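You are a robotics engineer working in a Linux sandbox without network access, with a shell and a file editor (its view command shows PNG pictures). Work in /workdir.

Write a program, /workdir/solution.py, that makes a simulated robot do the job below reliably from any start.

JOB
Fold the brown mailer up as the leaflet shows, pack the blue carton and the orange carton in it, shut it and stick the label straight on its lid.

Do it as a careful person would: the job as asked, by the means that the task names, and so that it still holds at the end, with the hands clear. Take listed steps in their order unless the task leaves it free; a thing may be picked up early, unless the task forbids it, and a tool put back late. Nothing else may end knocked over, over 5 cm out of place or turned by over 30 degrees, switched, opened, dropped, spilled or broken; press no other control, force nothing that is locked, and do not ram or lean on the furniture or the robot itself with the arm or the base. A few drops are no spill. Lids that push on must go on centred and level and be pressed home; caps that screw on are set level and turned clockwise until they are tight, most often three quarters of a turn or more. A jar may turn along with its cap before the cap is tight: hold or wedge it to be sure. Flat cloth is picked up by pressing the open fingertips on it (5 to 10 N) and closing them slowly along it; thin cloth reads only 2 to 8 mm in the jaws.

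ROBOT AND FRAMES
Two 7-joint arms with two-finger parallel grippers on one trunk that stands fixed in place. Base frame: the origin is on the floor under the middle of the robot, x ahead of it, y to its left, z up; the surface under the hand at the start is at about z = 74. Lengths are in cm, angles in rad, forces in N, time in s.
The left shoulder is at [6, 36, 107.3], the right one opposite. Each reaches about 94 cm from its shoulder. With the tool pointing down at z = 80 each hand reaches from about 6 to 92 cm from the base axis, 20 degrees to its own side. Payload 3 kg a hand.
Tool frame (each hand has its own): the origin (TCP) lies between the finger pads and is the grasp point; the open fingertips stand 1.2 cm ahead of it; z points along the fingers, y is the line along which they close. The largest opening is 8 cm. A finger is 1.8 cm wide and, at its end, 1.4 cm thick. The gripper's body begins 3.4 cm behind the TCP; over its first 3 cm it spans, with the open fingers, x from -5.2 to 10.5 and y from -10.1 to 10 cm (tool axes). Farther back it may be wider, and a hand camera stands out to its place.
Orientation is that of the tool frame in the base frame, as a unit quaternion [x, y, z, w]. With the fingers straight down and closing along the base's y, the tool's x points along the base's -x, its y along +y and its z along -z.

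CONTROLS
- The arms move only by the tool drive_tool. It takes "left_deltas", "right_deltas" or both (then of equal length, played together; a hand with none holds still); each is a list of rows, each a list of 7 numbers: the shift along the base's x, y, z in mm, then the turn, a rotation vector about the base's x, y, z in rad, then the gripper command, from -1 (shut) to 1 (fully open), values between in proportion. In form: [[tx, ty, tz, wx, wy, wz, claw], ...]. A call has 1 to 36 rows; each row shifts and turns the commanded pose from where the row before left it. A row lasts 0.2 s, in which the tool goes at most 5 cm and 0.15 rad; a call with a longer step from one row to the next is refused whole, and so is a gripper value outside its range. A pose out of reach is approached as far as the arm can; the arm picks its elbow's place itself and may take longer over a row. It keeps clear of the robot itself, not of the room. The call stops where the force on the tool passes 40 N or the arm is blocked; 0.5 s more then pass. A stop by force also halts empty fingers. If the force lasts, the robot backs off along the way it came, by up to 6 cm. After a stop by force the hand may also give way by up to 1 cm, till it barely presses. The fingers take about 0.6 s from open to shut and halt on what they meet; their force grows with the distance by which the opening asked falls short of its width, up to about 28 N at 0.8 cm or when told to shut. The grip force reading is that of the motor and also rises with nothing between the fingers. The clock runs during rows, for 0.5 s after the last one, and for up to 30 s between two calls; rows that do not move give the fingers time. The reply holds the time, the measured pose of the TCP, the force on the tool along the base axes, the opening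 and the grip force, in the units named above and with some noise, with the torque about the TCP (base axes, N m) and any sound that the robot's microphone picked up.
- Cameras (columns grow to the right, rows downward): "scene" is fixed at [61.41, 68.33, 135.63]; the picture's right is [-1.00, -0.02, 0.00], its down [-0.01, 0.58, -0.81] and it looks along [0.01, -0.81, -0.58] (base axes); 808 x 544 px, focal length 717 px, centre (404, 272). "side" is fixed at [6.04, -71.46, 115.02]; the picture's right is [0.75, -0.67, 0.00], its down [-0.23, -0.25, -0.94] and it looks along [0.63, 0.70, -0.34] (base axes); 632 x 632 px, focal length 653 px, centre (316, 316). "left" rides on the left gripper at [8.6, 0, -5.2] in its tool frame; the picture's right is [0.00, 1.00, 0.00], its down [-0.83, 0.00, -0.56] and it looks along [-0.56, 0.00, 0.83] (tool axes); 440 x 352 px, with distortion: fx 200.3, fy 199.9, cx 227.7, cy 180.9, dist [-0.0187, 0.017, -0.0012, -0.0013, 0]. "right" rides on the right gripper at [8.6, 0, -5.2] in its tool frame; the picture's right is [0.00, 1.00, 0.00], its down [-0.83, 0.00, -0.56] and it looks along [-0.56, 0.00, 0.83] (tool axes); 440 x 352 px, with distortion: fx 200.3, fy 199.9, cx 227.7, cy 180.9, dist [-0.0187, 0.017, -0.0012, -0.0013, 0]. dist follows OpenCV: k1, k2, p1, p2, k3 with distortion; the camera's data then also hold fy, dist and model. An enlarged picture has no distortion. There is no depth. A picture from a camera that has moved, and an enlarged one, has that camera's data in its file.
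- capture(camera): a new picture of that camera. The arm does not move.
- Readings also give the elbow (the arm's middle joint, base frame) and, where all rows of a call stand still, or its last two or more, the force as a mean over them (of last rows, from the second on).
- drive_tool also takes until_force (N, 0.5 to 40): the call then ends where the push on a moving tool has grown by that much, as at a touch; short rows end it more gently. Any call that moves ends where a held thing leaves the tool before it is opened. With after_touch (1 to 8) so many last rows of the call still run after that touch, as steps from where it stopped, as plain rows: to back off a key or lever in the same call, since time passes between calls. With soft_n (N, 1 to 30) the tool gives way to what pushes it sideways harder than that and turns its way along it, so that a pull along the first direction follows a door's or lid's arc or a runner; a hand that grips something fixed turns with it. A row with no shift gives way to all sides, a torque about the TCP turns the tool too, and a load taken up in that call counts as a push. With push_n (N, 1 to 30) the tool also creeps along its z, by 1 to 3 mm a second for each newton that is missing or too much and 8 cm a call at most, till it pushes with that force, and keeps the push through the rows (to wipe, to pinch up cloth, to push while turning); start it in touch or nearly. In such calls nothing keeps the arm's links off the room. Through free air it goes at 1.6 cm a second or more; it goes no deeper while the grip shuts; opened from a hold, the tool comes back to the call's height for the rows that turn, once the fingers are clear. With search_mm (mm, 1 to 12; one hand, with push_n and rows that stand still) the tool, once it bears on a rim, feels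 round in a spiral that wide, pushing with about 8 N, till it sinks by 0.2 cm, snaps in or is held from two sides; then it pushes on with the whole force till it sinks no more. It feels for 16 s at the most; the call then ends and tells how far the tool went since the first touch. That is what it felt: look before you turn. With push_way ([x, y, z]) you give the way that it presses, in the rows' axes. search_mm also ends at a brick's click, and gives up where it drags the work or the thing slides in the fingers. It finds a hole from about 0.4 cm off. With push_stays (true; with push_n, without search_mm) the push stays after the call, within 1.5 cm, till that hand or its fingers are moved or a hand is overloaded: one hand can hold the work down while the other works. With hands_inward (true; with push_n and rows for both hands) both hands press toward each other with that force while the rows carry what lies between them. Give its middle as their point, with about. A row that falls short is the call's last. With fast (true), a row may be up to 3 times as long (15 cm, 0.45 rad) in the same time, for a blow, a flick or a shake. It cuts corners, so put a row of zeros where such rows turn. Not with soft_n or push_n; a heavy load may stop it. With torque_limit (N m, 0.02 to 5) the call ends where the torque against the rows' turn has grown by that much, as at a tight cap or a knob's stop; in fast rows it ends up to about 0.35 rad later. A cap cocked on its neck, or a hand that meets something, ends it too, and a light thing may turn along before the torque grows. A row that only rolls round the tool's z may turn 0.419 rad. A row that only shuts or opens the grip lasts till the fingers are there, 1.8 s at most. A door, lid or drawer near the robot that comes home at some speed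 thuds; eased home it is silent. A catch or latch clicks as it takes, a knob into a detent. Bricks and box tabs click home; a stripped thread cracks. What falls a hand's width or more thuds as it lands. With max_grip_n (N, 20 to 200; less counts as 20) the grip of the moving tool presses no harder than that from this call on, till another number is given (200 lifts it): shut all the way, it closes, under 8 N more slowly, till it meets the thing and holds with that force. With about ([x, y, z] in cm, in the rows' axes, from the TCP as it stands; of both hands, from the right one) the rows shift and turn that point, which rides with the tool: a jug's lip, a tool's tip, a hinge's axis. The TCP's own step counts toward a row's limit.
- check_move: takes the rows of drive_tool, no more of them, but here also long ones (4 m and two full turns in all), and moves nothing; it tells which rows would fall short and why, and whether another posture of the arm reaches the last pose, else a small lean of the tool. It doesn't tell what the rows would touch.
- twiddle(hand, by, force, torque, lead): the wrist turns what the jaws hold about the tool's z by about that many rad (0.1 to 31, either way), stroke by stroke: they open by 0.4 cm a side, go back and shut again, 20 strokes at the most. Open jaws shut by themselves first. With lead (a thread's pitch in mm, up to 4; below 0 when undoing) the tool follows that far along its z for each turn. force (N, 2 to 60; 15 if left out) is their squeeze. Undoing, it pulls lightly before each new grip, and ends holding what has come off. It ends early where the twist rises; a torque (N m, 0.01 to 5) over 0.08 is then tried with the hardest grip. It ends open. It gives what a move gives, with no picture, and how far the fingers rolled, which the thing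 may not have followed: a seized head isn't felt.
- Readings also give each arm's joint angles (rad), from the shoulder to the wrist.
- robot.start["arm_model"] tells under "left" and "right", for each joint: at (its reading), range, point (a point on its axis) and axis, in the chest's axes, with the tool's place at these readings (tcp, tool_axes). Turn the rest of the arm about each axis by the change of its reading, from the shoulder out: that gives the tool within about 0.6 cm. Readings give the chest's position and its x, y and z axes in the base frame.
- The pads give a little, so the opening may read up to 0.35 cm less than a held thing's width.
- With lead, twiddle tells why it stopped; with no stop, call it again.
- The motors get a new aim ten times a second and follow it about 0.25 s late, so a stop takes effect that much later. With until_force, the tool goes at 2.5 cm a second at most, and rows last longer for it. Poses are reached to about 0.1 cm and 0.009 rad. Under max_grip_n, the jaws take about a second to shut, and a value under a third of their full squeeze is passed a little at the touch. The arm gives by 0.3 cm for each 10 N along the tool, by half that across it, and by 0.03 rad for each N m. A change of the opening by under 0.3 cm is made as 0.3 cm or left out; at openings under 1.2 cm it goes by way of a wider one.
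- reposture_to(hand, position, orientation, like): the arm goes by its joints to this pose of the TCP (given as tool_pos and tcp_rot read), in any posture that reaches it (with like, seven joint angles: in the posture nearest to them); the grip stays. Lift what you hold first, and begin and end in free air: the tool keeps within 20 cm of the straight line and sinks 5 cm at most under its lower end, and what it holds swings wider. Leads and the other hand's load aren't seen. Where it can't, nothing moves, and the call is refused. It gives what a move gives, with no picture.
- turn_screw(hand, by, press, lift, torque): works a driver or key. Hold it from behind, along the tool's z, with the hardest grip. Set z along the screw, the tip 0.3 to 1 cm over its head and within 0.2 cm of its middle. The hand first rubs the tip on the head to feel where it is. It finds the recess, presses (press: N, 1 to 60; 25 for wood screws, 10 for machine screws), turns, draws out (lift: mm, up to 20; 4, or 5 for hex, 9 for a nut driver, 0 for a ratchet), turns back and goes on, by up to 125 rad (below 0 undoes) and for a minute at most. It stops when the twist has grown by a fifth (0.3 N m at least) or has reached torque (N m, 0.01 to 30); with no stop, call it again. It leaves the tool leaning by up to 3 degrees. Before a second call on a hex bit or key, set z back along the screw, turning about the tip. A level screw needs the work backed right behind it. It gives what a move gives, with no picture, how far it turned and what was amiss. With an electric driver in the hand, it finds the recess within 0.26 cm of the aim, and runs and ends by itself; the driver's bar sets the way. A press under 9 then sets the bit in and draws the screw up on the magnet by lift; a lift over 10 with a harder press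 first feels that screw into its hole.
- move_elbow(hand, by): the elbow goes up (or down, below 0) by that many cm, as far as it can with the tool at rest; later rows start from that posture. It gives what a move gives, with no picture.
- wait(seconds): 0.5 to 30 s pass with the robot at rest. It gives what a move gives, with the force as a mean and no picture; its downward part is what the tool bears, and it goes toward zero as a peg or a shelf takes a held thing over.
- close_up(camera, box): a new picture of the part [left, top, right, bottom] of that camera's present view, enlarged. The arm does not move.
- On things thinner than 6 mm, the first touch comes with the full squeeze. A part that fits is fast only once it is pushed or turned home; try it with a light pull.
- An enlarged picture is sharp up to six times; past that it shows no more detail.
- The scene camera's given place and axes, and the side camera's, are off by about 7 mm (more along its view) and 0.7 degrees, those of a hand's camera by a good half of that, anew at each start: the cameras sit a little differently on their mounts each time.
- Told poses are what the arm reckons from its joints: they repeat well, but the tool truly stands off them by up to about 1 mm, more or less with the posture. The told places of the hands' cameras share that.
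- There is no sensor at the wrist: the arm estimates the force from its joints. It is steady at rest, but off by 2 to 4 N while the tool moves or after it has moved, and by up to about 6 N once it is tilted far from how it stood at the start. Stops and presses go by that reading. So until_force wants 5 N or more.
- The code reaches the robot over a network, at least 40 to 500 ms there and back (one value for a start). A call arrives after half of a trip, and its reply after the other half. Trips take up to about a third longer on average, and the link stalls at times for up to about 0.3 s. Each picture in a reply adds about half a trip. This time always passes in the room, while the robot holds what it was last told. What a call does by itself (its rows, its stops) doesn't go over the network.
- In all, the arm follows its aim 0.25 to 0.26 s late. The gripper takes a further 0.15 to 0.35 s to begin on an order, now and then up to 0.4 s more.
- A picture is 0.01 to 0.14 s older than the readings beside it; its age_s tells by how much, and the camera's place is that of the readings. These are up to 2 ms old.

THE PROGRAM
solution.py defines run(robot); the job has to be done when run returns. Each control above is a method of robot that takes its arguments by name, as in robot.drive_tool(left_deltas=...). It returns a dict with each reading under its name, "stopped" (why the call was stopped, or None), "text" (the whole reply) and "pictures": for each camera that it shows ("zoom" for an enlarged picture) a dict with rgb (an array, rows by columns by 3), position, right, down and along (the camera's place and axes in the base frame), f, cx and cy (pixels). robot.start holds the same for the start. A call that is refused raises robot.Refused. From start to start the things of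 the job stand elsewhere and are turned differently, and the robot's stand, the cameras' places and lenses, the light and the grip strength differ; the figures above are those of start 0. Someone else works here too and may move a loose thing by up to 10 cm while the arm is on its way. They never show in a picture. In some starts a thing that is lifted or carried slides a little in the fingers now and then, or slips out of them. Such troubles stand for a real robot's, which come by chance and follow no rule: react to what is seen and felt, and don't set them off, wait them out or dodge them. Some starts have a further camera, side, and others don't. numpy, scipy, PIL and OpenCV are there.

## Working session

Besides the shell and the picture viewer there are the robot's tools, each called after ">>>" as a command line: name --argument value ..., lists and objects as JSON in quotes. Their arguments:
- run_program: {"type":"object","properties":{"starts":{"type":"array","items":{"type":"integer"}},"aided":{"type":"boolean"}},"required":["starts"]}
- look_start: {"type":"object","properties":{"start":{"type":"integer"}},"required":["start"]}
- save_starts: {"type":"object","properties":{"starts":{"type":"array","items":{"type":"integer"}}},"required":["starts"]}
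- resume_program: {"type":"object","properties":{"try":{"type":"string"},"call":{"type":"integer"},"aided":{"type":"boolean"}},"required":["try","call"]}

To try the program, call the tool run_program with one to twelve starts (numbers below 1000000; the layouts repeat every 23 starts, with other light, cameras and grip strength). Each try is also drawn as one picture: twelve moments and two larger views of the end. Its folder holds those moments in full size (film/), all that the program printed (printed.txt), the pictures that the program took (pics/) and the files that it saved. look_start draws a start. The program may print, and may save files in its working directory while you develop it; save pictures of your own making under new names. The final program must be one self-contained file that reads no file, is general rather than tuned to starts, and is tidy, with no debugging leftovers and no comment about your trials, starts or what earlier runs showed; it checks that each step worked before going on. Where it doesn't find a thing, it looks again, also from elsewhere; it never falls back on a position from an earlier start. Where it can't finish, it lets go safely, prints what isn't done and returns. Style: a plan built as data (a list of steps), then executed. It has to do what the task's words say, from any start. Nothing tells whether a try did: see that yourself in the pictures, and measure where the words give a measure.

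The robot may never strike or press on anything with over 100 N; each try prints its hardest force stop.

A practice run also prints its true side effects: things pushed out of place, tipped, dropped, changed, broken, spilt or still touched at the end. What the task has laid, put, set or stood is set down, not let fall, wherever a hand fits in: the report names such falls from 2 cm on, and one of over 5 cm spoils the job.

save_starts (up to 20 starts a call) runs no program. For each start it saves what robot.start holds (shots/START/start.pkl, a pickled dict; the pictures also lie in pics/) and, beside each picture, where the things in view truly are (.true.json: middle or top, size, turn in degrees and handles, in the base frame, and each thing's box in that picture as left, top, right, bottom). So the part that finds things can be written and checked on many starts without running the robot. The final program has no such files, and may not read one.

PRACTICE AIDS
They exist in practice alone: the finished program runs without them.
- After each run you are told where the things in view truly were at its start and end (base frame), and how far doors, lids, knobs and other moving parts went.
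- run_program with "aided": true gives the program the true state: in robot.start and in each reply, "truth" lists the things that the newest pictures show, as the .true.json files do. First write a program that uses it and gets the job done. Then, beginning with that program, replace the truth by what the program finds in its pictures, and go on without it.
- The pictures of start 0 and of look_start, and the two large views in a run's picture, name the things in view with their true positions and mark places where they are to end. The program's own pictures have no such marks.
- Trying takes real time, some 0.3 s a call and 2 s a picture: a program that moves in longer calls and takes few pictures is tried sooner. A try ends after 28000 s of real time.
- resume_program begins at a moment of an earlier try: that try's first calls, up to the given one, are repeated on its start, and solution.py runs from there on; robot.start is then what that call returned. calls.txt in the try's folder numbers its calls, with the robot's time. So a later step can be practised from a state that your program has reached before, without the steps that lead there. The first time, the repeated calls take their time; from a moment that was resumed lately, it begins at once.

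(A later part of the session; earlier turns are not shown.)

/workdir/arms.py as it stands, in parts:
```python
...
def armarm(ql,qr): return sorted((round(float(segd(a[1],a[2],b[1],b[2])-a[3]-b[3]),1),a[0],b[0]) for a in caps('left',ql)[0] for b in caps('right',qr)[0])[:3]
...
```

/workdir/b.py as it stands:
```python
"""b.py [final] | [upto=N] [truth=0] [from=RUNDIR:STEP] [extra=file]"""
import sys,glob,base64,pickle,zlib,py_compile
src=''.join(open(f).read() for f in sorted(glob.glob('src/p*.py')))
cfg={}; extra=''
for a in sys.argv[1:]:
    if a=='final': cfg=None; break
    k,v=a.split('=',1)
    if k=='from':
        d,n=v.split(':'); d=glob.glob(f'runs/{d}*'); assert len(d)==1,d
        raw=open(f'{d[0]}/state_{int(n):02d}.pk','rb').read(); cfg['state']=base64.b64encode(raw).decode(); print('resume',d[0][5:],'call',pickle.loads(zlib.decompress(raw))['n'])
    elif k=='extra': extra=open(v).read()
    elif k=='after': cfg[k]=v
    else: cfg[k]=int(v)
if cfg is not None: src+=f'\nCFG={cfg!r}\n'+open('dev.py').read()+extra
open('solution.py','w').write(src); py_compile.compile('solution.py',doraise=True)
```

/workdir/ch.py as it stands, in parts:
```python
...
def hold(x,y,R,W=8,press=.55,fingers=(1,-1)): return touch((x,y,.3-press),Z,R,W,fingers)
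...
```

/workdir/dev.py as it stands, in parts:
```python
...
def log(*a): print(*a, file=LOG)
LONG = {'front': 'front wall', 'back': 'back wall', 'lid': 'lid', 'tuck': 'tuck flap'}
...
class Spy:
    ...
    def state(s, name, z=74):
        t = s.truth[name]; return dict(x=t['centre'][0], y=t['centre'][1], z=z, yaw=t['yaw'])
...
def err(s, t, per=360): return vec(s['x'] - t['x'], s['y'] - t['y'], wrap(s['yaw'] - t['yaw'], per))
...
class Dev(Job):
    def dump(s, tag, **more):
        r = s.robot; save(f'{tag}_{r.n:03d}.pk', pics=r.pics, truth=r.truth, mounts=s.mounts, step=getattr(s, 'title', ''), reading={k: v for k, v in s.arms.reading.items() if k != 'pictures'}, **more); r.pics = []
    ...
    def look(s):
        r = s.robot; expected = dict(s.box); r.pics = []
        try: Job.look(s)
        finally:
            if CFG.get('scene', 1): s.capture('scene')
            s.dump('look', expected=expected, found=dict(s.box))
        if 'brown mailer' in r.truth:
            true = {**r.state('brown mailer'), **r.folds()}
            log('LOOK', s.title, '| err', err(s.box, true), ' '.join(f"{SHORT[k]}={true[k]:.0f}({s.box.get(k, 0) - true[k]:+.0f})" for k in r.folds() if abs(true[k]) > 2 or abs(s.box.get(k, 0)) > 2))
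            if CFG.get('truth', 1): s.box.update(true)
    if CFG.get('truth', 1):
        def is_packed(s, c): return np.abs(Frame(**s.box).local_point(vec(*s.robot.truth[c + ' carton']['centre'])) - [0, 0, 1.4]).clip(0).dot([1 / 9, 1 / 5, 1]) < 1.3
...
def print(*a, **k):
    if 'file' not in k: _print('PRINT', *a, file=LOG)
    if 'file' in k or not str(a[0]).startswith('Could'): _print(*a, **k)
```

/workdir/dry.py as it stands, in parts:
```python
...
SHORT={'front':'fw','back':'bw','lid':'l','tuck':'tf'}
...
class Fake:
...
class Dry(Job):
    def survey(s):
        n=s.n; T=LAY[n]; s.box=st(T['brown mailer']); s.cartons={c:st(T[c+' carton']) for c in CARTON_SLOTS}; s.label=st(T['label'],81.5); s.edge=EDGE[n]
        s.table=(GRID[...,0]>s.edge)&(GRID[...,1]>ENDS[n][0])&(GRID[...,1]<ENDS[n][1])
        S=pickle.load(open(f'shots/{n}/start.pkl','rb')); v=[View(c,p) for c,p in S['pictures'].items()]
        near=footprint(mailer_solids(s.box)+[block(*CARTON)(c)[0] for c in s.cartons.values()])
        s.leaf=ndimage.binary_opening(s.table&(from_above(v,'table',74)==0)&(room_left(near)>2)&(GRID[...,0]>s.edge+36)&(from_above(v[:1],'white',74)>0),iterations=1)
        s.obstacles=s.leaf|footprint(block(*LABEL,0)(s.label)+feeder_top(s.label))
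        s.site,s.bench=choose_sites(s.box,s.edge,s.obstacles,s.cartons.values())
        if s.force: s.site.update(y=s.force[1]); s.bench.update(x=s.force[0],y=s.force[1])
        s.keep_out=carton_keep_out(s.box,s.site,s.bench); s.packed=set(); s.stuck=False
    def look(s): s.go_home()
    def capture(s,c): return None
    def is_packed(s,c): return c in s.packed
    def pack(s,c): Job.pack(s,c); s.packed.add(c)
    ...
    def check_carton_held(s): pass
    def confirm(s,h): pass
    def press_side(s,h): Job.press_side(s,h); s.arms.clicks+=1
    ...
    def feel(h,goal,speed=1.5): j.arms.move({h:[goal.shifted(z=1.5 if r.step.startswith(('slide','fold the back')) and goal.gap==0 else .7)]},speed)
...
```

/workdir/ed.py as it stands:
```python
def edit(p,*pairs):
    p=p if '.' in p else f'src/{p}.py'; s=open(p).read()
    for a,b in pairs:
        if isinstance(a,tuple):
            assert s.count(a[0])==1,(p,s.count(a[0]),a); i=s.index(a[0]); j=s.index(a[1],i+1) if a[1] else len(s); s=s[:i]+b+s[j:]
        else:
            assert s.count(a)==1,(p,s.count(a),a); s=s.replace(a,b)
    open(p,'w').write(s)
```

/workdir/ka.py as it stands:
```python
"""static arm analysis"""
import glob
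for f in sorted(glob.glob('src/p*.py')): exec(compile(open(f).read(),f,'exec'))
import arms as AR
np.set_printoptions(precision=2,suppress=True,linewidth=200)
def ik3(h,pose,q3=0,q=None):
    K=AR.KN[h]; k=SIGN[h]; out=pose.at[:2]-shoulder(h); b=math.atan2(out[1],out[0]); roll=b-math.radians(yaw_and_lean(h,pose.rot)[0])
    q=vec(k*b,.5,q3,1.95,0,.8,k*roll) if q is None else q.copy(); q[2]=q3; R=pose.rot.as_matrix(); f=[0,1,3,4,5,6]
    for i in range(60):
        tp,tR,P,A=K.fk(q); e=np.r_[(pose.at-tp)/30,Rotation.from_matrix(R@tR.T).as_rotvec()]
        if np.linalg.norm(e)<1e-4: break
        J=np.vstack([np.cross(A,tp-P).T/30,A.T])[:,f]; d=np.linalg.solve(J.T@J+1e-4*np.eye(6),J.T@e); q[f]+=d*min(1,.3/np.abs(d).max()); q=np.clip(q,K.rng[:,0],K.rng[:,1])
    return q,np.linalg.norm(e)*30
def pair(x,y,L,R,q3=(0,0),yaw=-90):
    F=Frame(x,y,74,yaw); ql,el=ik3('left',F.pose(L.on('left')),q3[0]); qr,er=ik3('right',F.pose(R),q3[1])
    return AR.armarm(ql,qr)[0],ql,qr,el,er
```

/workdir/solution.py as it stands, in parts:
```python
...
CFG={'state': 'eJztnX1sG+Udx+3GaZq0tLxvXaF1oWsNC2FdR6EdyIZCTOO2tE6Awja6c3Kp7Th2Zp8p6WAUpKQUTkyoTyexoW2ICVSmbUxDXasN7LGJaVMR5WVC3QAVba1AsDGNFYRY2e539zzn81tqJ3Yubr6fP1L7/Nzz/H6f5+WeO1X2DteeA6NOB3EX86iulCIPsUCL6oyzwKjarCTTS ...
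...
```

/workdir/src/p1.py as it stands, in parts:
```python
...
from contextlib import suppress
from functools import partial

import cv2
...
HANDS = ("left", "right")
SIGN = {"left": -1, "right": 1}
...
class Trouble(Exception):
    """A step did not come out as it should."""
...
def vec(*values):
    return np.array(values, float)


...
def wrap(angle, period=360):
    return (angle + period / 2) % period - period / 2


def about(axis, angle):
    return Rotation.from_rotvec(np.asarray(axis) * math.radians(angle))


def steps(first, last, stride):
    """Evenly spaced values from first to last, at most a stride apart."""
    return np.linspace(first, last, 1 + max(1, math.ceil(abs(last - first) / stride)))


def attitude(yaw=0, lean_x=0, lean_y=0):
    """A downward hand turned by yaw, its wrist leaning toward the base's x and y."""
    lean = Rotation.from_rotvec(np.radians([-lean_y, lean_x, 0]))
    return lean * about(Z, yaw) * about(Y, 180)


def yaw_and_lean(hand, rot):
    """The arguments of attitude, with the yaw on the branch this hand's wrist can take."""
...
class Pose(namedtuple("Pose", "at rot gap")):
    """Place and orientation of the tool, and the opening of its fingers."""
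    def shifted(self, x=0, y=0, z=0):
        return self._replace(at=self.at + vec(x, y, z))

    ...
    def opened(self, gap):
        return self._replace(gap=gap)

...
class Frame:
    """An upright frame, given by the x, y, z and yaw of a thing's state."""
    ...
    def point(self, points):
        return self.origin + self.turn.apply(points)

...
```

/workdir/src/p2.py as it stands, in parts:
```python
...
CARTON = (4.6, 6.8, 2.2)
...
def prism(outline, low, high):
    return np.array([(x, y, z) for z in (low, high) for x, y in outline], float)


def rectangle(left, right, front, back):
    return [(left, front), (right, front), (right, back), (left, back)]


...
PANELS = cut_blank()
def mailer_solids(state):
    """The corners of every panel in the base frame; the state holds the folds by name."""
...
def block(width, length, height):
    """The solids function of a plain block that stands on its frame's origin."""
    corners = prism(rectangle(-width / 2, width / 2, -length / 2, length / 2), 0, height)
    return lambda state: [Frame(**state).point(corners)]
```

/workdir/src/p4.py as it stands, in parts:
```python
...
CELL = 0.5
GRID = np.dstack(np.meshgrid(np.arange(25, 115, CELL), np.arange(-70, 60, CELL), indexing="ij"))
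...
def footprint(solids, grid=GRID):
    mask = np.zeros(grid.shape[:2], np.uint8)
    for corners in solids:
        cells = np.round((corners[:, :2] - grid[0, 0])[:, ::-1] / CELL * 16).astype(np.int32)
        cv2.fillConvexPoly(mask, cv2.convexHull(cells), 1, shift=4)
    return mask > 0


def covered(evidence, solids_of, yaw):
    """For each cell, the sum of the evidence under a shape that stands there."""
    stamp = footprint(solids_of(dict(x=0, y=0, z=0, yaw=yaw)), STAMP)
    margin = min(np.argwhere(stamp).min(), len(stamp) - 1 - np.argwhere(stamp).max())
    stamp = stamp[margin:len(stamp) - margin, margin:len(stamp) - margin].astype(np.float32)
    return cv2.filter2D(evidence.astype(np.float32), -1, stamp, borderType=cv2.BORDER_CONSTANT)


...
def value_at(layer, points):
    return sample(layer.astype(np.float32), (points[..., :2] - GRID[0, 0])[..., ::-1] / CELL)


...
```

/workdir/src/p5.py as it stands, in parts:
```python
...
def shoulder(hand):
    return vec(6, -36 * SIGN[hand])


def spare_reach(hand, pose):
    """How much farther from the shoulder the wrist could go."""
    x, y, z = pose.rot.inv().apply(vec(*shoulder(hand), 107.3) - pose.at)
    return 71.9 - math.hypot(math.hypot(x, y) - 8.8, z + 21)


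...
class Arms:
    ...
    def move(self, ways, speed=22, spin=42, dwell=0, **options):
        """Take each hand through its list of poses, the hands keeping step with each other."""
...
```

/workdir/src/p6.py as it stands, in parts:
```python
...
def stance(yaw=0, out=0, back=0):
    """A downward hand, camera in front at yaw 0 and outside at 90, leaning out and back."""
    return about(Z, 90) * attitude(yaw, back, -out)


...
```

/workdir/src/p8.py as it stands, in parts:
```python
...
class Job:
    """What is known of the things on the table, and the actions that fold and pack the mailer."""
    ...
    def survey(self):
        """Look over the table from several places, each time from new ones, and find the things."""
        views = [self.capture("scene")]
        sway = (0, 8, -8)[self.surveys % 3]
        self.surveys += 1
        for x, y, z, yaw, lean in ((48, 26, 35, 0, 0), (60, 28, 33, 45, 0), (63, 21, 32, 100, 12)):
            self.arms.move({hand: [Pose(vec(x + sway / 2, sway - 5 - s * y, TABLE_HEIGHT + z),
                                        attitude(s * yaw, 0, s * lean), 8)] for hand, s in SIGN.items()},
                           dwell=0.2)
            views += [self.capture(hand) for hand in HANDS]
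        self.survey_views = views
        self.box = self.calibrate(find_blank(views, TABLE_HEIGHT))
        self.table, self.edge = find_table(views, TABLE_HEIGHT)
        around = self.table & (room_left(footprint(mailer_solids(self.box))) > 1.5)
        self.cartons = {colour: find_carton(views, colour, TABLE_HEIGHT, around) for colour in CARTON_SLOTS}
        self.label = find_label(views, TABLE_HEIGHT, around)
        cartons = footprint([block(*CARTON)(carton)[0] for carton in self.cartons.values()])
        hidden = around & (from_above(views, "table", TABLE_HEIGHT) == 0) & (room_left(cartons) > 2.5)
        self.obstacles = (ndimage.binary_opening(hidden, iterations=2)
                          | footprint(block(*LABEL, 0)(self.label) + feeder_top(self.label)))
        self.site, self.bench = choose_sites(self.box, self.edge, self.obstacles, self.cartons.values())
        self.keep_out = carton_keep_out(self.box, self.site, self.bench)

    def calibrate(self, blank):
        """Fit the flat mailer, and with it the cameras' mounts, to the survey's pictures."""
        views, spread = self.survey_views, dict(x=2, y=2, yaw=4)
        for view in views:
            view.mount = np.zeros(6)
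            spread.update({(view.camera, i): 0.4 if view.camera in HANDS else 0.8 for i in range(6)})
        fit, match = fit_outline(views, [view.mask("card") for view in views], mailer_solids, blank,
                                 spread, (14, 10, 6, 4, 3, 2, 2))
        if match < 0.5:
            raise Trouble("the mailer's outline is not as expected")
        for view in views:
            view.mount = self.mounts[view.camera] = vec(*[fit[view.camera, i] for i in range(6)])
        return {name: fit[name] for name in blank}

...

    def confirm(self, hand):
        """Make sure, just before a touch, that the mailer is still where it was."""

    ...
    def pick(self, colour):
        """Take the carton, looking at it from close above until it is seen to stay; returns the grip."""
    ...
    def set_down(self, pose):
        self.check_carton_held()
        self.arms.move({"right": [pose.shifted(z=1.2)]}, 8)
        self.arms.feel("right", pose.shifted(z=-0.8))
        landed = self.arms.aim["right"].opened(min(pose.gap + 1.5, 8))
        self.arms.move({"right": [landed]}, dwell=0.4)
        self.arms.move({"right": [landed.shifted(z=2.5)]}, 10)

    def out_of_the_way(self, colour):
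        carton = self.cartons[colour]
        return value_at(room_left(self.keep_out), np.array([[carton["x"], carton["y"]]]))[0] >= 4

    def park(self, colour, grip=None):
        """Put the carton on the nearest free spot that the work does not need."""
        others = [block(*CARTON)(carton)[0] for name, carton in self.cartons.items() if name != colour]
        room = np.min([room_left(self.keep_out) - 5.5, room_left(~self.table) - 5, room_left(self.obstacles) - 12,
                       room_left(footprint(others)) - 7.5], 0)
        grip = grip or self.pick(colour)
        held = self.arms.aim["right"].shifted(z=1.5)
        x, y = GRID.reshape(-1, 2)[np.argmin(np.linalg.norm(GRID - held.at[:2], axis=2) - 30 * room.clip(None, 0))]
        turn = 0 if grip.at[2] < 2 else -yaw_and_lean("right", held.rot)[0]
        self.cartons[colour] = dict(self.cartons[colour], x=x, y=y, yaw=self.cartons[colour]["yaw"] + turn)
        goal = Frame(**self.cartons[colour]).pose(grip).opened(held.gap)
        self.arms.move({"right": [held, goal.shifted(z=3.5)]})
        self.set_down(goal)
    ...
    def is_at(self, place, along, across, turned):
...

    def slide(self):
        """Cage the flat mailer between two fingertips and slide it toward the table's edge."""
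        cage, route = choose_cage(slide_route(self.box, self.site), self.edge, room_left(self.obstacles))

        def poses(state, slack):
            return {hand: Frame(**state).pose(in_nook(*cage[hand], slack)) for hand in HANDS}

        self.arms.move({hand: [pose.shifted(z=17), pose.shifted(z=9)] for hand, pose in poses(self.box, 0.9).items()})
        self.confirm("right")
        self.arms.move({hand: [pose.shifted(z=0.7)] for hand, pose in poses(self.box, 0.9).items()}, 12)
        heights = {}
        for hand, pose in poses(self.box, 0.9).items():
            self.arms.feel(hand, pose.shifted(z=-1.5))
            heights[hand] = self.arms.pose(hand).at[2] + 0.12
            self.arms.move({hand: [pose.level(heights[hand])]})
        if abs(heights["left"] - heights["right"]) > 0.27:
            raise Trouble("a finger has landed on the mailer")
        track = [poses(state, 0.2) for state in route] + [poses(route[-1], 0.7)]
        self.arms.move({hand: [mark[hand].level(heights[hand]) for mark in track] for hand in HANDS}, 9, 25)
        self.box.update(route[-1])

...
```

```bash
cd /workdir && cat > src/p7.py <<'EOF'

# ---------------------------------------------------------------- where to work

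FACING = -90
OVERHANG_SETBACK = 6.9
SPIN_CENTRE = vec(0, 6.3, 0)
NOOKS = {"front": (13.55, -5.55), "back": (13.55, 5.55), "tuck": (7.25, 21.15)}
NOOK_PAIRS = [("front", "back"), ("back", "front"), ("front", "tuck"), ("tuck", "front")]
HAND_OUTLINE = np.array([(x, y, -3.4) for x in (-2.9, 2.9) for y in steps(-10.3, 10.3, 2.5)]
                        + [(x, y, -5) for x in steps(-5.3, 11.3, 2.5) for y in (-1.5, 1.5)])
SOLE = np.array([(x, y, 1.2) for x in steps(-0.9, 0.9, 0.15) for y in steps(-1.35, 1.35, 0.15)])

# What the mailer and the hands sweep over, at the table's edge and at the bench: first
# at the height of tall things, then at the height of the cartons.
EDGE_SWEEP = [rectangle(-31, 0, -3, 3), rectangle(-25, 22, -11, 11), rectangle(0, 32, 0, 28)]
BENCH_SWEEP = [rectangle(-31, 31, -7, 5), rectangle(-26, 26, -13, 13), rectangle(0, 30, 0, 22)]
EDGE_LOW_SWEEP = [rectangle(0, 28, 10, 20.5)]
CARRY_SWEEP = [rectangle(-21, 21, -6, 7)]
BENCH_LOW_SWEEP = [rectangle(-20, 21, -13, 16), rectangle(0, 30, -3.5, 2.5)]


def room_left(taken):
    return ndimage.distance_transform_edt(~taken) * CELL


def swept(outlines, *states):
    """The cells under these outlines as their frame goes straight from state to state."""
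    return footprint([np.vstack([Frame(**state).point(prism(outline, 0, 0)) for state in states])
                      for outline in outlines])


def slide_route(box, site):
    """The flat mailer's states as it is first shifted, then turned on the spot, to the site."""
    start, end = (Frame(**state).point(SPIN_CENTRE) for state in (box, site))
    shifts = steps(0, 1, 1.5 / max(np.linalg.norm(end - start), 0.1))
    turns = steps(0, wrap(site["yaw"] - box["yaw"]), 4)[1:]
    marks = [(start + (end - start) * share, box["yaw"]) for share in shifts]
    marks += [(end, box["yaw"] + turn) for turn in turns]
    return [dict(zip("xyz", centre - about(Z, yaw).apply(SPIN_CENTRE)), yaw=yaw) for centre, yaw in marks]


def slide_sweep(box, site):
    flat = np.vstack([panel.corners for panel in PANELS.values()])
    return footprint([Frame(**state).point(flat) for state in slide_route(box, site)])


def carton_keep_out(site, bench):
    """Where no carton may lie: in the way of the folding, or to be fetched past the upright lid."""
    lid = Frame(**bench).point([12, 6, 0])[:2] - shoulder("right")
    out = GRID - shoulder("right")
    reach = np.linalg.norm(out, axis=2)
    along, beside = out @ lid / reach, out @ [lid[1], -lid[0]] / reach
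    return (swept(EDGE_LOW_SWEEP, site) | swept(CARRY_SWEEP, site, bench) | swept(BENCH_LOW_SWEEP, bench)
            | ((along < reach) & (beside < 6)) | (reach > 83) | (reach < 35))


def carton_with(margin):
    return block(CARTON[0] + 2 * margin, CARTON[1] + 2 * margin, CARTON[2])


def lies_clear(carton, keep_out):
    return not (footprint(carton_with(0.3)(carton)) & keep_out).any()


def parking_place(colour, cartons, keep_out, room):
    """The nearest place for this carton off the cells to be kept free, and what speaks against it."""
    carton = cartons[colour]
    others = footprint([carton_with(2)(other)[0] for name, other in cartons.items() if name != colour])
    costs = np.array([covered(keep_out | others, carton_with(1), yaw) for yaw in (0, 90)]) * CELL ** 2
    costs += np.linalg.norm(GRID - [carton["x"], carton["y"]], axis=2) / 30 + (12 - room).clip(0)
    turn, *cell = np.unravel_index(costs.argmin(), costs.shape)
    return dict(zip("xy", GRID[tuple(cell)]), z=carton["z"], yaw=90 * turn), costs.min()


def choose_sites(box, edge, table, obstacles, cartons):
    """The mailer's place at the table's edge, its place for the later folds, and the cells they need."""
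    choices, room = [], room_left(obstacles)
    for y in (*range(-30, -1, 2), *range(2, 15, 2)):
        site = dict(x=edge + OVERHANG_SETBACK, y=y, z=box["z"], yaw=FACING)
        on_the_way = slide_sweep(box, site)
        for x in {max(site["x"], x) for x in (54, 56, 58, 61)}:
            bench = dict(site, x=x)
            blocked = (on_the_way | swept(EDGE_SWEEP, site) | swept(BENCH_SWEEP, site, bench)) & obstacles
            keep_out, places = on_the_way | carton_keep_out(site, bench) | ~table, dict(cartons)
            cost = blocked.sum() / 2 + 0.3 * abs(abs(y) - 8) + 0.5 * abs(x - 58)
            for colour in cartons:
                if not lies_clear(cartons[colour], keep_out):
                    places[colour], drawback = parking_place(colour, places, keep_out, room)
                    cost += 1 + 2 * drawback
            choices.append((cost, site, bench, keep_out))
    return min(choices, key=lambda choice: choice[0])[1:]


def comfort(hand, pose, room):
    """By about how many cm a low hand keeps within reach and off tall things; it may have many places."""
    reach = np.linalg.norm(pose.at[..., :2] - shoulder(hand), axis=-1)
    yaw = yaw_and_lean(hand, pose.rot)[0] * SIGN[hand]
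    clearance = value_at(room, pose.at[..., None, :] + pose.rot.apply(HAND_OUTLINE)).min(-1)
    margin = np.min([reach - 35, spare_reach(hand, pose) - 0.7, clearance - 1], 0)
    return np.minimum(margin, min(yaw + 50, 225 - yaw) / 5)


def in_nook(states, nook, side, rot, slack):
    """Closed fingertips on the table, in a concave corner of the flat mailer, for each of its states."""
    sole = rot.apply(SOLE)
    depth = sole[:, 2].min()
    sole = sole[sole[:, 2] < depth + 0.2] * [1, 1, 0]
    corner = vec(SIGN[side] * NOOKS[nook][0], NOOKS[nook][1], 0)
    x, y, z, yaw = np.array([[state[name] for name in ("x", "y", "z", "yaw")] for state in states]).T
    turns = Rotation.from_rotvec(np.outer(np.radians(yaw), Z)).as_matrix()
    outward = np.sign(corner)
    offsets = outward * (slack - (sole @ turns * outward).min(1))
    return Pose(np.c_[x, y, z - depth] + np.einsum("nij,nj->ni", turns, corner + offsets), rot, 0)


def choose_cage(route, edge, room):
    """The two opposite nooks by which the hands take the mailer farthest along its route.

    Returns each hand's nook, side and orientation, and the part of the route that they cover.
    """
    def merit(margins):
        margins = np.minimum.accumulate(margins)
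        return (margins >= 0).sum(), margins[margins >= 0].min(initial=10)

    @cache
    def best_hold(hand, nook, side):
        holds = []
        for lean, yaw in product((0, 16), (0, 30, 60, 90, 120, 150, 180, -30)):
            pose = in_nook(route, nook, side, attitude(SIGN[hand] * yaw, -lean), 0.2)
            margins = np.minimum(comfort(hand, pose, room), 5 * (pose.at[:, 0] - edge))
            count, least = merit(margins)
            holds.append(((count - lean / 4, min(least, 3)), (nook, side, pose.rot), margins, pose.at[:, :2]))
        return max(holds, key=lambda hold: hold[0])[1:]

    def beside_arm(hand, own, other):
        """How far the other hand keeps to its own side of this hand's arm."""
        arm, out = own - shoulder(hand), other - shoulder(hand)
        return SIGN[hand] * (arm[:, 0] * out[:, 1] - arm[:, 1] * out[:, 0]) / np.linalg.norm(arm, axis=1)

    cages = []
    for nooks, sides in product(NOOK_PAIRS, (HANDS, HANDS[::-1])):
        holds, margins, (left, right) = zip(*map(best_hold, HANDS, nooks, sides))
        apart = np.maximum(beside_arm("left", left, right), beside_arm("right", right, left)) - 17
        cages.append((merit(np.min([*margins, apart], 0)), dict(zip(HANDS, holds))))
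    (count, _), cage = max(cages, key=lambda cage: cage[0])
    if count < 2:
        raise Trouble("there is no room for the fingers beside the mailer")
    return cage, route[:count]


def carton_grip(carton, room):
    """The right hand's best grip, in the carton's frame: upright across its short side if possible."""
    def merit(grip):
        pose = Frame(**carton).pose(grip)
        yaw, *lean = yaw_and_lean("right", pose.rot)
        return (min(comfort("right", pose, room), 1) - abs(yaw - 30) / 900
                - np.linalg.norm(lean) / 60 - 0.3 * (grip.gap > CARTON[0]))

    return max((Pose(about(Z, yaw).apply([0, -0.4 + lean / 25, 2 - lean / 150]),
                     about(Z, yaw) * stance(back=lean), CARTON[yaw // 90 % 2])
                for yaw in (0, 90, 180, 270) for lean in (0, 20, 34)), key=merit)
EOF
python3 - <<'EOF'
from ed import edit
edit('p1',('from functools import partial\n','from functools import cache, partial\nfrom itertools import product\n'))
edit('p5',('''    x, y, z = pose.rot.inv().apply(vec(*shoulder(hand), 107.3) - pose.at)
    return 71.9 - math.hypot(math.hypot(x, y) - 8.8, z + 21)''','''    x, y, z = pose.rot.inv().apply(vec(*shoulder(hand), 107.3) - pose.at).T
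    return 71.9 - np.hypot(np.hypot(x, y) - 8.8, z + 21)'''))
edit('p8',(('        self.site, self.bench = choose_sites','\n    def calibrate'),'''        self.site, self.bench, self.keep_out = choose_sites(self.box, self.edge, self.table, self.obstacles,
                                                            self.cartons)
'''),
(('    def out_of_the_way','    def is_packed'),'''    def out_of_the_way(self, colour):
        return lies_clear(self.cartons[colour], self.keep_out)

    def park(self, colour, grip=None):
        """Put the carton on the nearest free spot that the work does not need."""
        grip, room = grip or self.pick(colour), room_left(self.obstacles)
        held = self.arms.aim["right"].shifted(z=1.5)
        place, _ = parking_place(colour, self.cartons, self.keep_out, room)
        goals = [Frame(**dict(place, yaw=place["yaw"] + turn)).pose(grip).opened(held.gap) for turn in (0, 180)]
        goal = max(goals, key=lambda goal: min(comfort("right", goal, room), 1) - (goal.rot * held.rot.inv()).magnitude() / 9)
        self.arms.move({"right": [held, goal.shifted(z=3.5)]})
        self.check_carton_held()
        self.cartons[colour] = place
        self.set_down(goal)

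'''),
(('        def poses(state, slack)','        self.box.update(route[-1])'),'''        def poses(states, slack):
            holds = {hand: in_nook(states, *cage[hand], slack) for hand in HANDS}
            return {hand: [hold._replace(at=at) for at in hold.at] for hand, hold in holds.items()}

        self.arms.move({hand: [pose.shifted(z=17), pose.shifted(z=9)] for hand, (pose,) in poses(route[:1], 0.9).items()})
        self.confirm("right")
        self.arms.move({hand: [pose.shifted(z=0.7)] for hand, (pose,) in poses([self.box], 0.9).items()}, 12)
        rises = {}
        for hand, (pose,) in poses([self.box], 0.9).items():
            self.arms.feel(hand, pose.shifted(z=-1.5))
            rises[hand] = self.arms.pose(hand).at[2] - pose.at[2] + 0.12
            self.arms.move({hand: [pose.shifted(z=rises[hand])]})
        if abs(rises["left"] - rises["right"]) > 0.27:
            raise Trouble("a finger has landed on the mailer")
        self.arms.move({hand: [pose.shifted(z=rises[hand]) for pose in way + poses(route[-1:], 0.7)[hand]]
                        for hand, way in poses(route, 0.2).items()}, 9)
'''))
edit('dry.py',("s.site,s.bench=choose_sites(s.box,s.edge,s.obstacles,s.cartons.values())","s.site,s.bench,s.keep_out=choose_sites(s.box,s.edge,s.table,s.obstacles,s.cartons)"),("s.keep_out=carton_keep_out(s.box,s.site,s.bench); ",""))
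EOF
time python3 t21.py
```

```text
0 site 51,-8 bench 58 t=45 [0, 1, 1] blocked 3 [(62, -42), (50, -36)]
1 site 46,-6 bench 58 t=61 [1, 1, 1] blocked 0 [(50, -33), (74, -31)]
2 site 50,-8 bench 58 t=62 [1, 1, 1] blocked 0 [(78, -29), (58, -42)]
3 site 51,8 bench 58 t=62 [1, 0, 2] blocked 0 [(76, -19), (74, -33)]
4 site 46,-10 bench 58 t=46 [0, 1, 1] blocked 0 [(72, -37), (56, -44)]
5 site 51,-24 bench 58 t=61 [1, 1, 1] blocked 0 [(83, -48), (50, -50)]
6 site 56,-10 bench 58 t=77 [1, 1, 2] blocked 0 [(85, -36), (68, -42)]
7 site 50,-8 bench 58 t=22 [0, 0, 1] blocked 0 [(77, -36), (78, -45)]
8 site 56,6 bench 56 t=25 [0, 0, 1] blocked 0 [(68, -36), (58, -34)]
9 site 51,-24 bench 58 t=98 [1, 1, 3] blocked 3 [(50, -50), (79, -48)]
10 site 56,10 bench 58 t=46 [0, 0, 2] blocked 0 [(62, -26), (76, -23)]
11 site 51,-8 bench 58 t=78 [1, 0, 3] blocked 0 [(76, -33), (69, -42)]
12 site 51,-8 bench 54 t=24 [0, 0, 1] blocked 0 [(64, -46), (82, -34)]
13 site 51,-8 bench 56 t=65 [1, 0, 2] blocked 0 [(54, -42), (70, -42)]
14 site 56,-8 bench 58 t=77 [1, 1, 2] blocked 0 [(80, -28), (57, -42)]
15 site 46,-4 bench 54 t=62 [1, 1, 1] blocked 25 [(46, -29), (62, -36)]
16 site 46,-14 bench 54 t=171 [1, 1, 8] blocked 0 [(70, -40), (46, -41)]
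   TROUBLE slide the mailer to the table's edge there is no room for the fingers beside the mailer
17 site 56,6 bench 58 t=22 [0, 1, 1] blocked 0 [(59, -31), (70, -26)]
18 site 61,8 bench 61 t=75 [0, 1, 3] blocked 0 [(68, -27), (83, -24)]
19 site 46,-26 bench 61 t=172 [1, 1, 8] blocked 16 [(82, -50), (72, -50)]
20 site 51,-8 bench 58 t=60 [1, 1, 1] blocked 0 [(66, -40), (76, -38)]
21 site 56,-8 bench 58 t=24 [0, 0, 1] blocked 0 [(66, -45), (78, -45)]
22 site 51,8 bench 58 t=46 [0, 0, 2] blocked 0 [(75, -34), (55, -31)]
real	0m26.638s
user	0m26.019s
sys	0m0.461s
```

View /workdir/v/a.png

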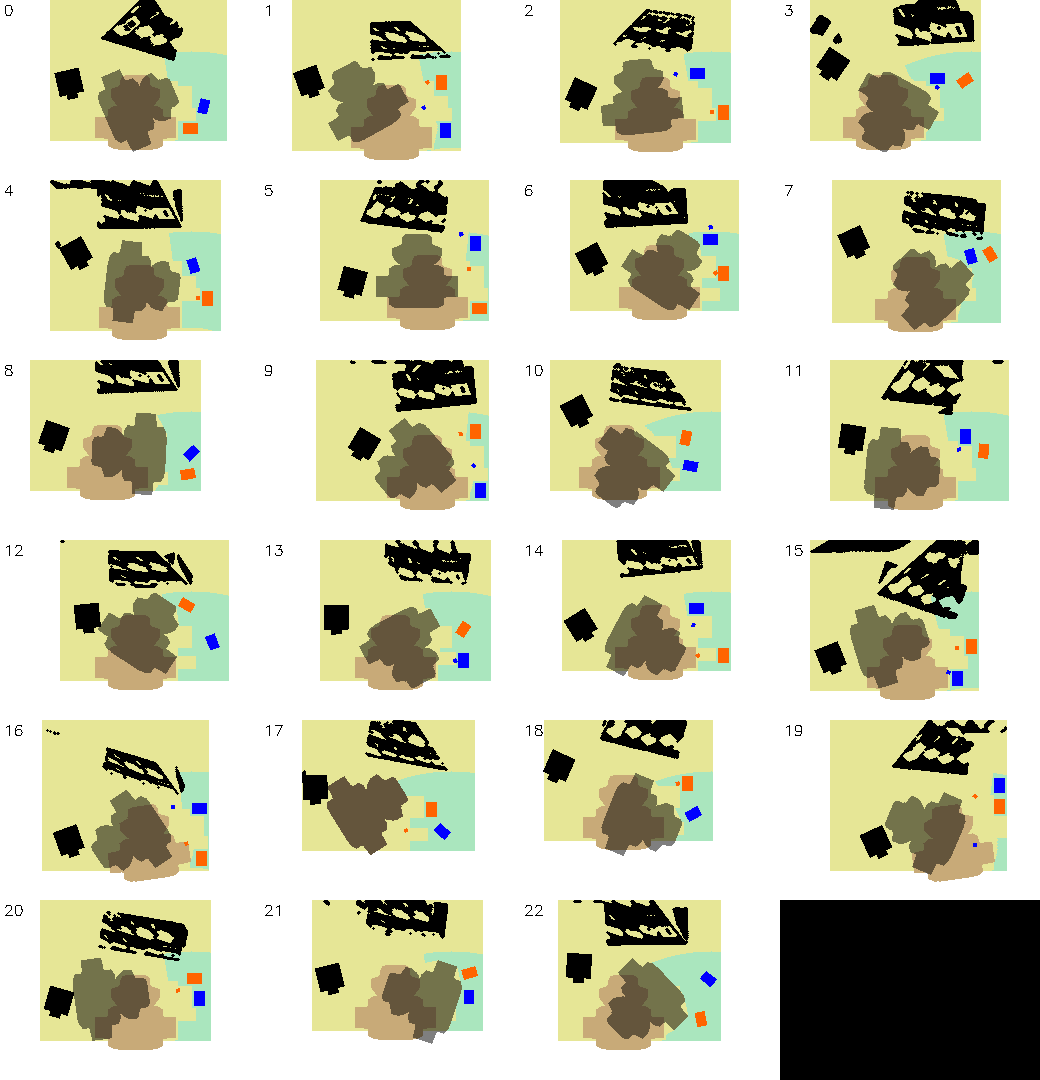

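```bash
cd /workdir && python3 - <<'EOF'
from ed import edit
edit('p7',('np.min([reach - 35, spare','np.min([reach - 30, spare'),
(('    cages = []','    return cage, route'),'''    for spacing in (17, 11):
        cages = []
        for nooks, sides in product(NOOK_PAIRS, (HANDS, HANDS[::-1])):
            holds, margins, (left, right) = zip(*map(best_hold, HANDS, nooks, sides))
            apart = np.maximum(beside_arm("left", left, right), beside_arm("right", right, left))
            cages.append((merit(np.min([*margins, apart - spacing], 0)), dict(zip(HANDS, holds))))
        (count, _), cage = max(cages, key=lambda cage: cage[0])
        if count >= min(len(route), 4):
            break
    if count < 2:
        raise Trouble("there is no room for the fingers beside the mailer")
'''))
EOF
cat > t24.py <<'EOF'
from dry import *
import ka
for n in map(int,sys.argv[1:]):
    r=Fake(n); j=r.job=Dry(r); j.n=n; j.force=None; j.survey(); room=room_left(j.obstacles); print(n,j.site)
    for k in range(5):
        if j.is_at(j.site,.8,2,3): break
        full=slide_route(j.box,j.site); cage,route=choose_cage(full,j.edge,room); P={h:in_nook(route,*cage[h],.2) for h in HANDS}
        cl=[];er=0
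        for i in range(0,len(route),2):
            (ql,el),(qr,e2)=[ka.ik3(h,P[h]._replace(at=P[h].at[i])) for h in HANDS]; cl.append(AR.armarm(ql,qr)[0][0]); er=max(er,el,e2)
        print('  ',f'{len(route)}/{len(full)}',*[(c[0],c[1],yaw_and_lean(h,c[2]).round().tolist(),P[h].at[0,:2].round().tolist(),P[h].at[-1,:2].round().tolist()) for h,c in cage.items()],f'arms {min(cl):.1f} ik {er:.1f}'); j.box.update(route[-1])
EOF
python3 t24.py 16 17 19 9 18 0 12 6
```

```text
16 {'x': 45.9, 'y': -14, 'z': 74, 'yaw': -90}
   14/39 ('back', 'right', [-30.0, -16.0, 0.0], [69.0, 3.0], [67.0, -11.0]) ('front', 'left', [0.0, -0.0, -0.0], [52.0, -25.0], [40.0, -30.0]) arms 14.6 ik 0.0
   27/27 ('tuck', 'left', [-120.0, 0.0, 0.0], [40.0, 1.0], [69.0, -5.0]) ('front', 'right', [0.0, -0.0, -0.0], [69.0, -25.0], [39.0, -29.0]) arms 16.1 ik 0.0
17 {'x': 55.9, 'y': 6, 'z': 74, 'yaw': -90}
   2/22 ('back', 'left', [30.0, -16.0, -0.0], [83.0, 13.0], [81.0, 13.0]) ('front', 'right', [30.0, -0.0, -0.0], [51.0, 9.0], [49.0, 9.0]) arms -1.4 ik 0.0Traceback (most recent call last):
  File "/workdir/t24.py", line 7, in <module>
    full=slide_route(j.box,j.site); cage,route=choose_cage(full,j.edge,room); P={h:in_nook(route,*cage[h],.2) for h in HANDS}
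                                               ~~~~~~~~~~~^^^^^^^^^^^^^^^^^^
  File "src/p7.py", line 150, in choose_cage
    raise Trouble("there is no room for the fingers beside the mailer")
dry.Trouble: there is no room for the fingers beside the mailer
```

```bash
cd /workdir && python3 - <<'EOF'
from ed import edit
edit('p7',(('def choose_cage','def carton_grip'),'''def stretch_kept(margins):
    """For how many states the margins stay positive, and the least margin among them."""
    margins = np.minimum.accumulate(margins)
    return (margins >= 0).sum(), margins[margins >= 0].min(initial=3)


def best_hold(route, edge, room, hand, nook, side):
    """The hold in this nook that the hand can keep longest, with its margins and places."""
    holds = []
    for lean, yaw in product((0, 16), (0, 30, 60, 90, 120, 150, 180, -30)):
        pose = in_nook(route, nook, side, attitude(SIGN[hand] * yaw, -lean), 0.2)
        margins = np.minimum(comfort(hand, pose, room), 5 * (pose.at[:, 0] - edge))
        count, least = stretch_kept(margins)
        holds.append(((count - lean / 4 if count else -99, least), (nook, side, pose.rot), margins, pose.at[:, :2]))
    return max(holds, key=lambda hold: hold[0])[1:]


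def choose_cage(route, edge, room):
    """The two opposite nooks by which the hands take the mailer farthest along its route.

    Returns each hand's nook, side and orientation, and the part of the route that they cover.
    """
    def beside_arm(hand, own, other):
        arm, out = own - shoulder(hand), other - shoulder(hand)
        return SIGN[hand] * (arm[:, 0] * out[:, 1] - arm[:, 1] * out[:, 0]) / np.linalg.norm(arm, axis=1)

    cages = []
    for nooks, sides in product(NOOK_PAIRS, (HANDS, HANDS[::-1])):
        holds, margins, (left, right) = zip(*map(partial(best_hold, route, edge, room), HANDS, nooks, sides))
        apart = np.maximum(beside_arm("left", left, right), beside_arm("right", right, left))
        cages.append((stretch_kept(np.min([*margins, apart - 17], 0)), dict(zip(HANDS, holds))))
    (count, _), cage = max(cages, key=lambda cage: cage[0])
    return cage, route[:count]


def choose_slide(box, site, edge, room):
    """A cage if one makes headway; else one finger's short push toward the middle, after which one does."""
    whole = slide_route(box, site)
    cage, route = choose_cage(whole, edge, room)
    if len(route) >= min(len(whole), 4):
        return cage, route
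    pushes = []
    for hand, nook, side in product(HANDS, NOOKS, HANDS):
        way = Frame(**box).turn.apply(SPIN_CENTRE - [SIGN[side] * NOOKS[nook][0], NOOKS[nook][1], 0])
        route = [dict(box, x=box["x"] + x, y=box["y"] + y)
                 for x, y, _ in np.outer(steps(0, 5.5, 1.5), way / np.linalg.norm(way))]
        hold, margins, _ = best_hold(route, edge, room, hand, nook, side)
        if margins.min() >= 0 and room[footprint(mailer_solids(route[-1]))].min() > 0:
            pushes.append((len(choose_cage(slide_route(route[-1], site), edge, room)[1]), {hand: hold}, route))
    if not pushes:
        raise Trouble("there is no room for a finger beside the mailer")
    return max(pushes, key=lambda push: push[0])[1:]


'''))
edit('p1',('import cache, partial','import partial'))
edit('p8',('choose_cage(slide_route(self.box, self.site), self.edge, room_left(self.obstacles))','choose_slide(self.box, self.site, self.edge, room_left(self.obstacles))'),
('holds = {hand: in_nook(states, *cage[hand], slack) for hand in HANDS}','holds = {hand: in_nook(states, *hold, slack) for hand, hold in cage.items()}'),
('abs(rises["left"] - rises["right"]) > 0.27','np.ptp(list(rises.values())) > 0.27'),
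('self.confirm("right")\n        self.arms.move({hand: [pose.shifted(z=0.7)]','self.confirm(*cage)\n        self.arms.move({hand: [pose.shifted(z=0.7)]'),
('def confirm(self, hand):','def confirm(self, *hands):'))
edit('dry.py',('def confirm(s,h)','def confirm(s,*h)'))
EOF
cat > t25.py <<'EOF'
"""cage planner on perturbed layouts"""
from dry import *
import ka
rng=np.random.default_rng(int(sys.argv[1]))
for n in range(23):
    r=Fake(n); j=r.job=Dry(r); j.n=n; j.force=None; j.survey(); room=room_left(j.obstacles); b0=dict(j.box); out=[]
    for t in range(4):
        for _ in range(50):
            d=rng.uniform(-7,7,2)*(t>0); b=dict(b0,x=b0['x']+d[0],y=b0['y']+d[1],yaw=b0['yaw']+rng.uniform(-20,20)*(t>0))
            if t==0 or(room[footprint(mailer_solids(b))].min()>1 and b['x']>j.edge+10): break
        j.box=b; seq=''; cl=9
        try:
            while not j.is_at(j.site,.8,2,3) and len(seq)<8:
                cage,route=choose_slide(j.box,j.site,j.edge,room); seq+=str(len(cage)); j.box.update(route[-1])
                if t==0 and len(cage)==2:
                    P={h:in_nook(route,*cage[h],.2) for h in HANDS}
                    cl=min(cl,*[AR.armarm(*[ka.ik3(h,P[h]._replace(at=P[h].at[i]))[0] for h in HANDS])[0][0] for i in (0,len(route)//2,-1)])
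        except Trouble: seq+='X'
        out.append(seq+(f'({cl:.0f})' if t==0 else ''))
    print(n,*out,end=' | ')
EOF
time python3 t25.py 1
```

```text
0 2(9) 2 122 122 | 1 2(9) 2 2 2 | 2 2(9) 22 2 2 | 3 22(9) 22 22 22 | 4 2(9) 2 2 22 | 5 2(9) 22 2 2 | 6 22(9) 22 2 22 | 7 2(9) 2 2 2 | 8 2(8) 2 2 2 | 9 222(9) 222 222 222 | 10 22(9) 22 22 22 | 11 222(9) 222 2 212 | 12 2(9) 22 2 2 | 13 22(9) 22 22 22 | 14 22(9) 22 22 22 | 15 2(9) 2 2 2 | 16 22(9) 22 2 22 | 17 12(9) 2 212 22 | 18 222(9) 222 222 11111X | 19 2(9) 22 2 2 | 20 2(9) 222 22 22 | 21 2(9) 22 2 2 | 22 22(9) 22 22 22 | 
real	0m41.392s
user	0m40.319s
sys	0m0.388s
```

```bash
cd /workdir && python3 - <<'EOF'
from ed import edit
edit('dev.py',(('    def look(s):',"    if CFG.get('truth', 1):\n        def is_packed"),'''    def confirm(s, *hands):
        r = s.robot; r.pics = []; expected = dict(s.box); t0 = r.t
        try: Job.confirm(s, *hands)
        finally:
            if not r.pics:
                for h in hands: s.capture(h)
            s.dump('conf', expected=expected, found=dict(s.box), t0=t0)
        if r.truth.get('brown mailer', {}).get('t', 0) >= t0:
            e = err(s.box, r.state('brown mailer'))
            if np.abs(e / [.25, .25, 1.5]).max() > 1: log('CONFIRM err', e)
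            if CFG.get('truth', 1) and np.abs(e[:2]).max() > 1: raise Trouble('the mailer has moved')
    def look(s):
        r = s.robot; expected = dict(s.box); r.pics = []; t0 = r.t
        try: Job.look(s)
        finally:
            if CFG.get('scene', 1): s.capture('scene')
            s.dump('look', expected=expected, found=dict(s.box), t0=t0)
        if 'brown mailer' in r.truth:
            folds = {k: v for k, v in r.folds().items() if r.truth[LONG[k]]['t'] >= t0}; true = {**r.state('brown mailer'), **folds}
            def show(k): d = s.box.get(k, 0) - true[k]; return f"{SHORT[k]}={true[k]:.0f}" + (f"({d:+.0f})" if abs(d) > 4 and not CFG.get('truth', 1) else '')
            log('LOOK', f'{r.t:.0f}s err', err(s.box, true), ' '.join(show(k) for k in folds if abs(true[k] - s.shown.get(k, 0)) > 2.5 or abs(s.box.get(k, 0) - true[k]) > 6)); s.shown = {**s.shown, **folds}
            if CFG.get('truth', 1): s.box.update(true)
    shown = {}
'''))
EOF
python3 dry.py 2 2>&1 | head -3 | cut -c1-200; python3 b.py tries=2
```

```text
2 site 50,-8 bench 58 t=622 {'moveb': 1, 'moveo': 1, 'slidem': 1} blocked 0
     ('fold the front wall up', 233, 'l', 'reach') (np.float64(2.3), 'q7')
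     ('fold the front wall up', 236, 'l', 'reach') (np.float64(6.8), 'q7')
```

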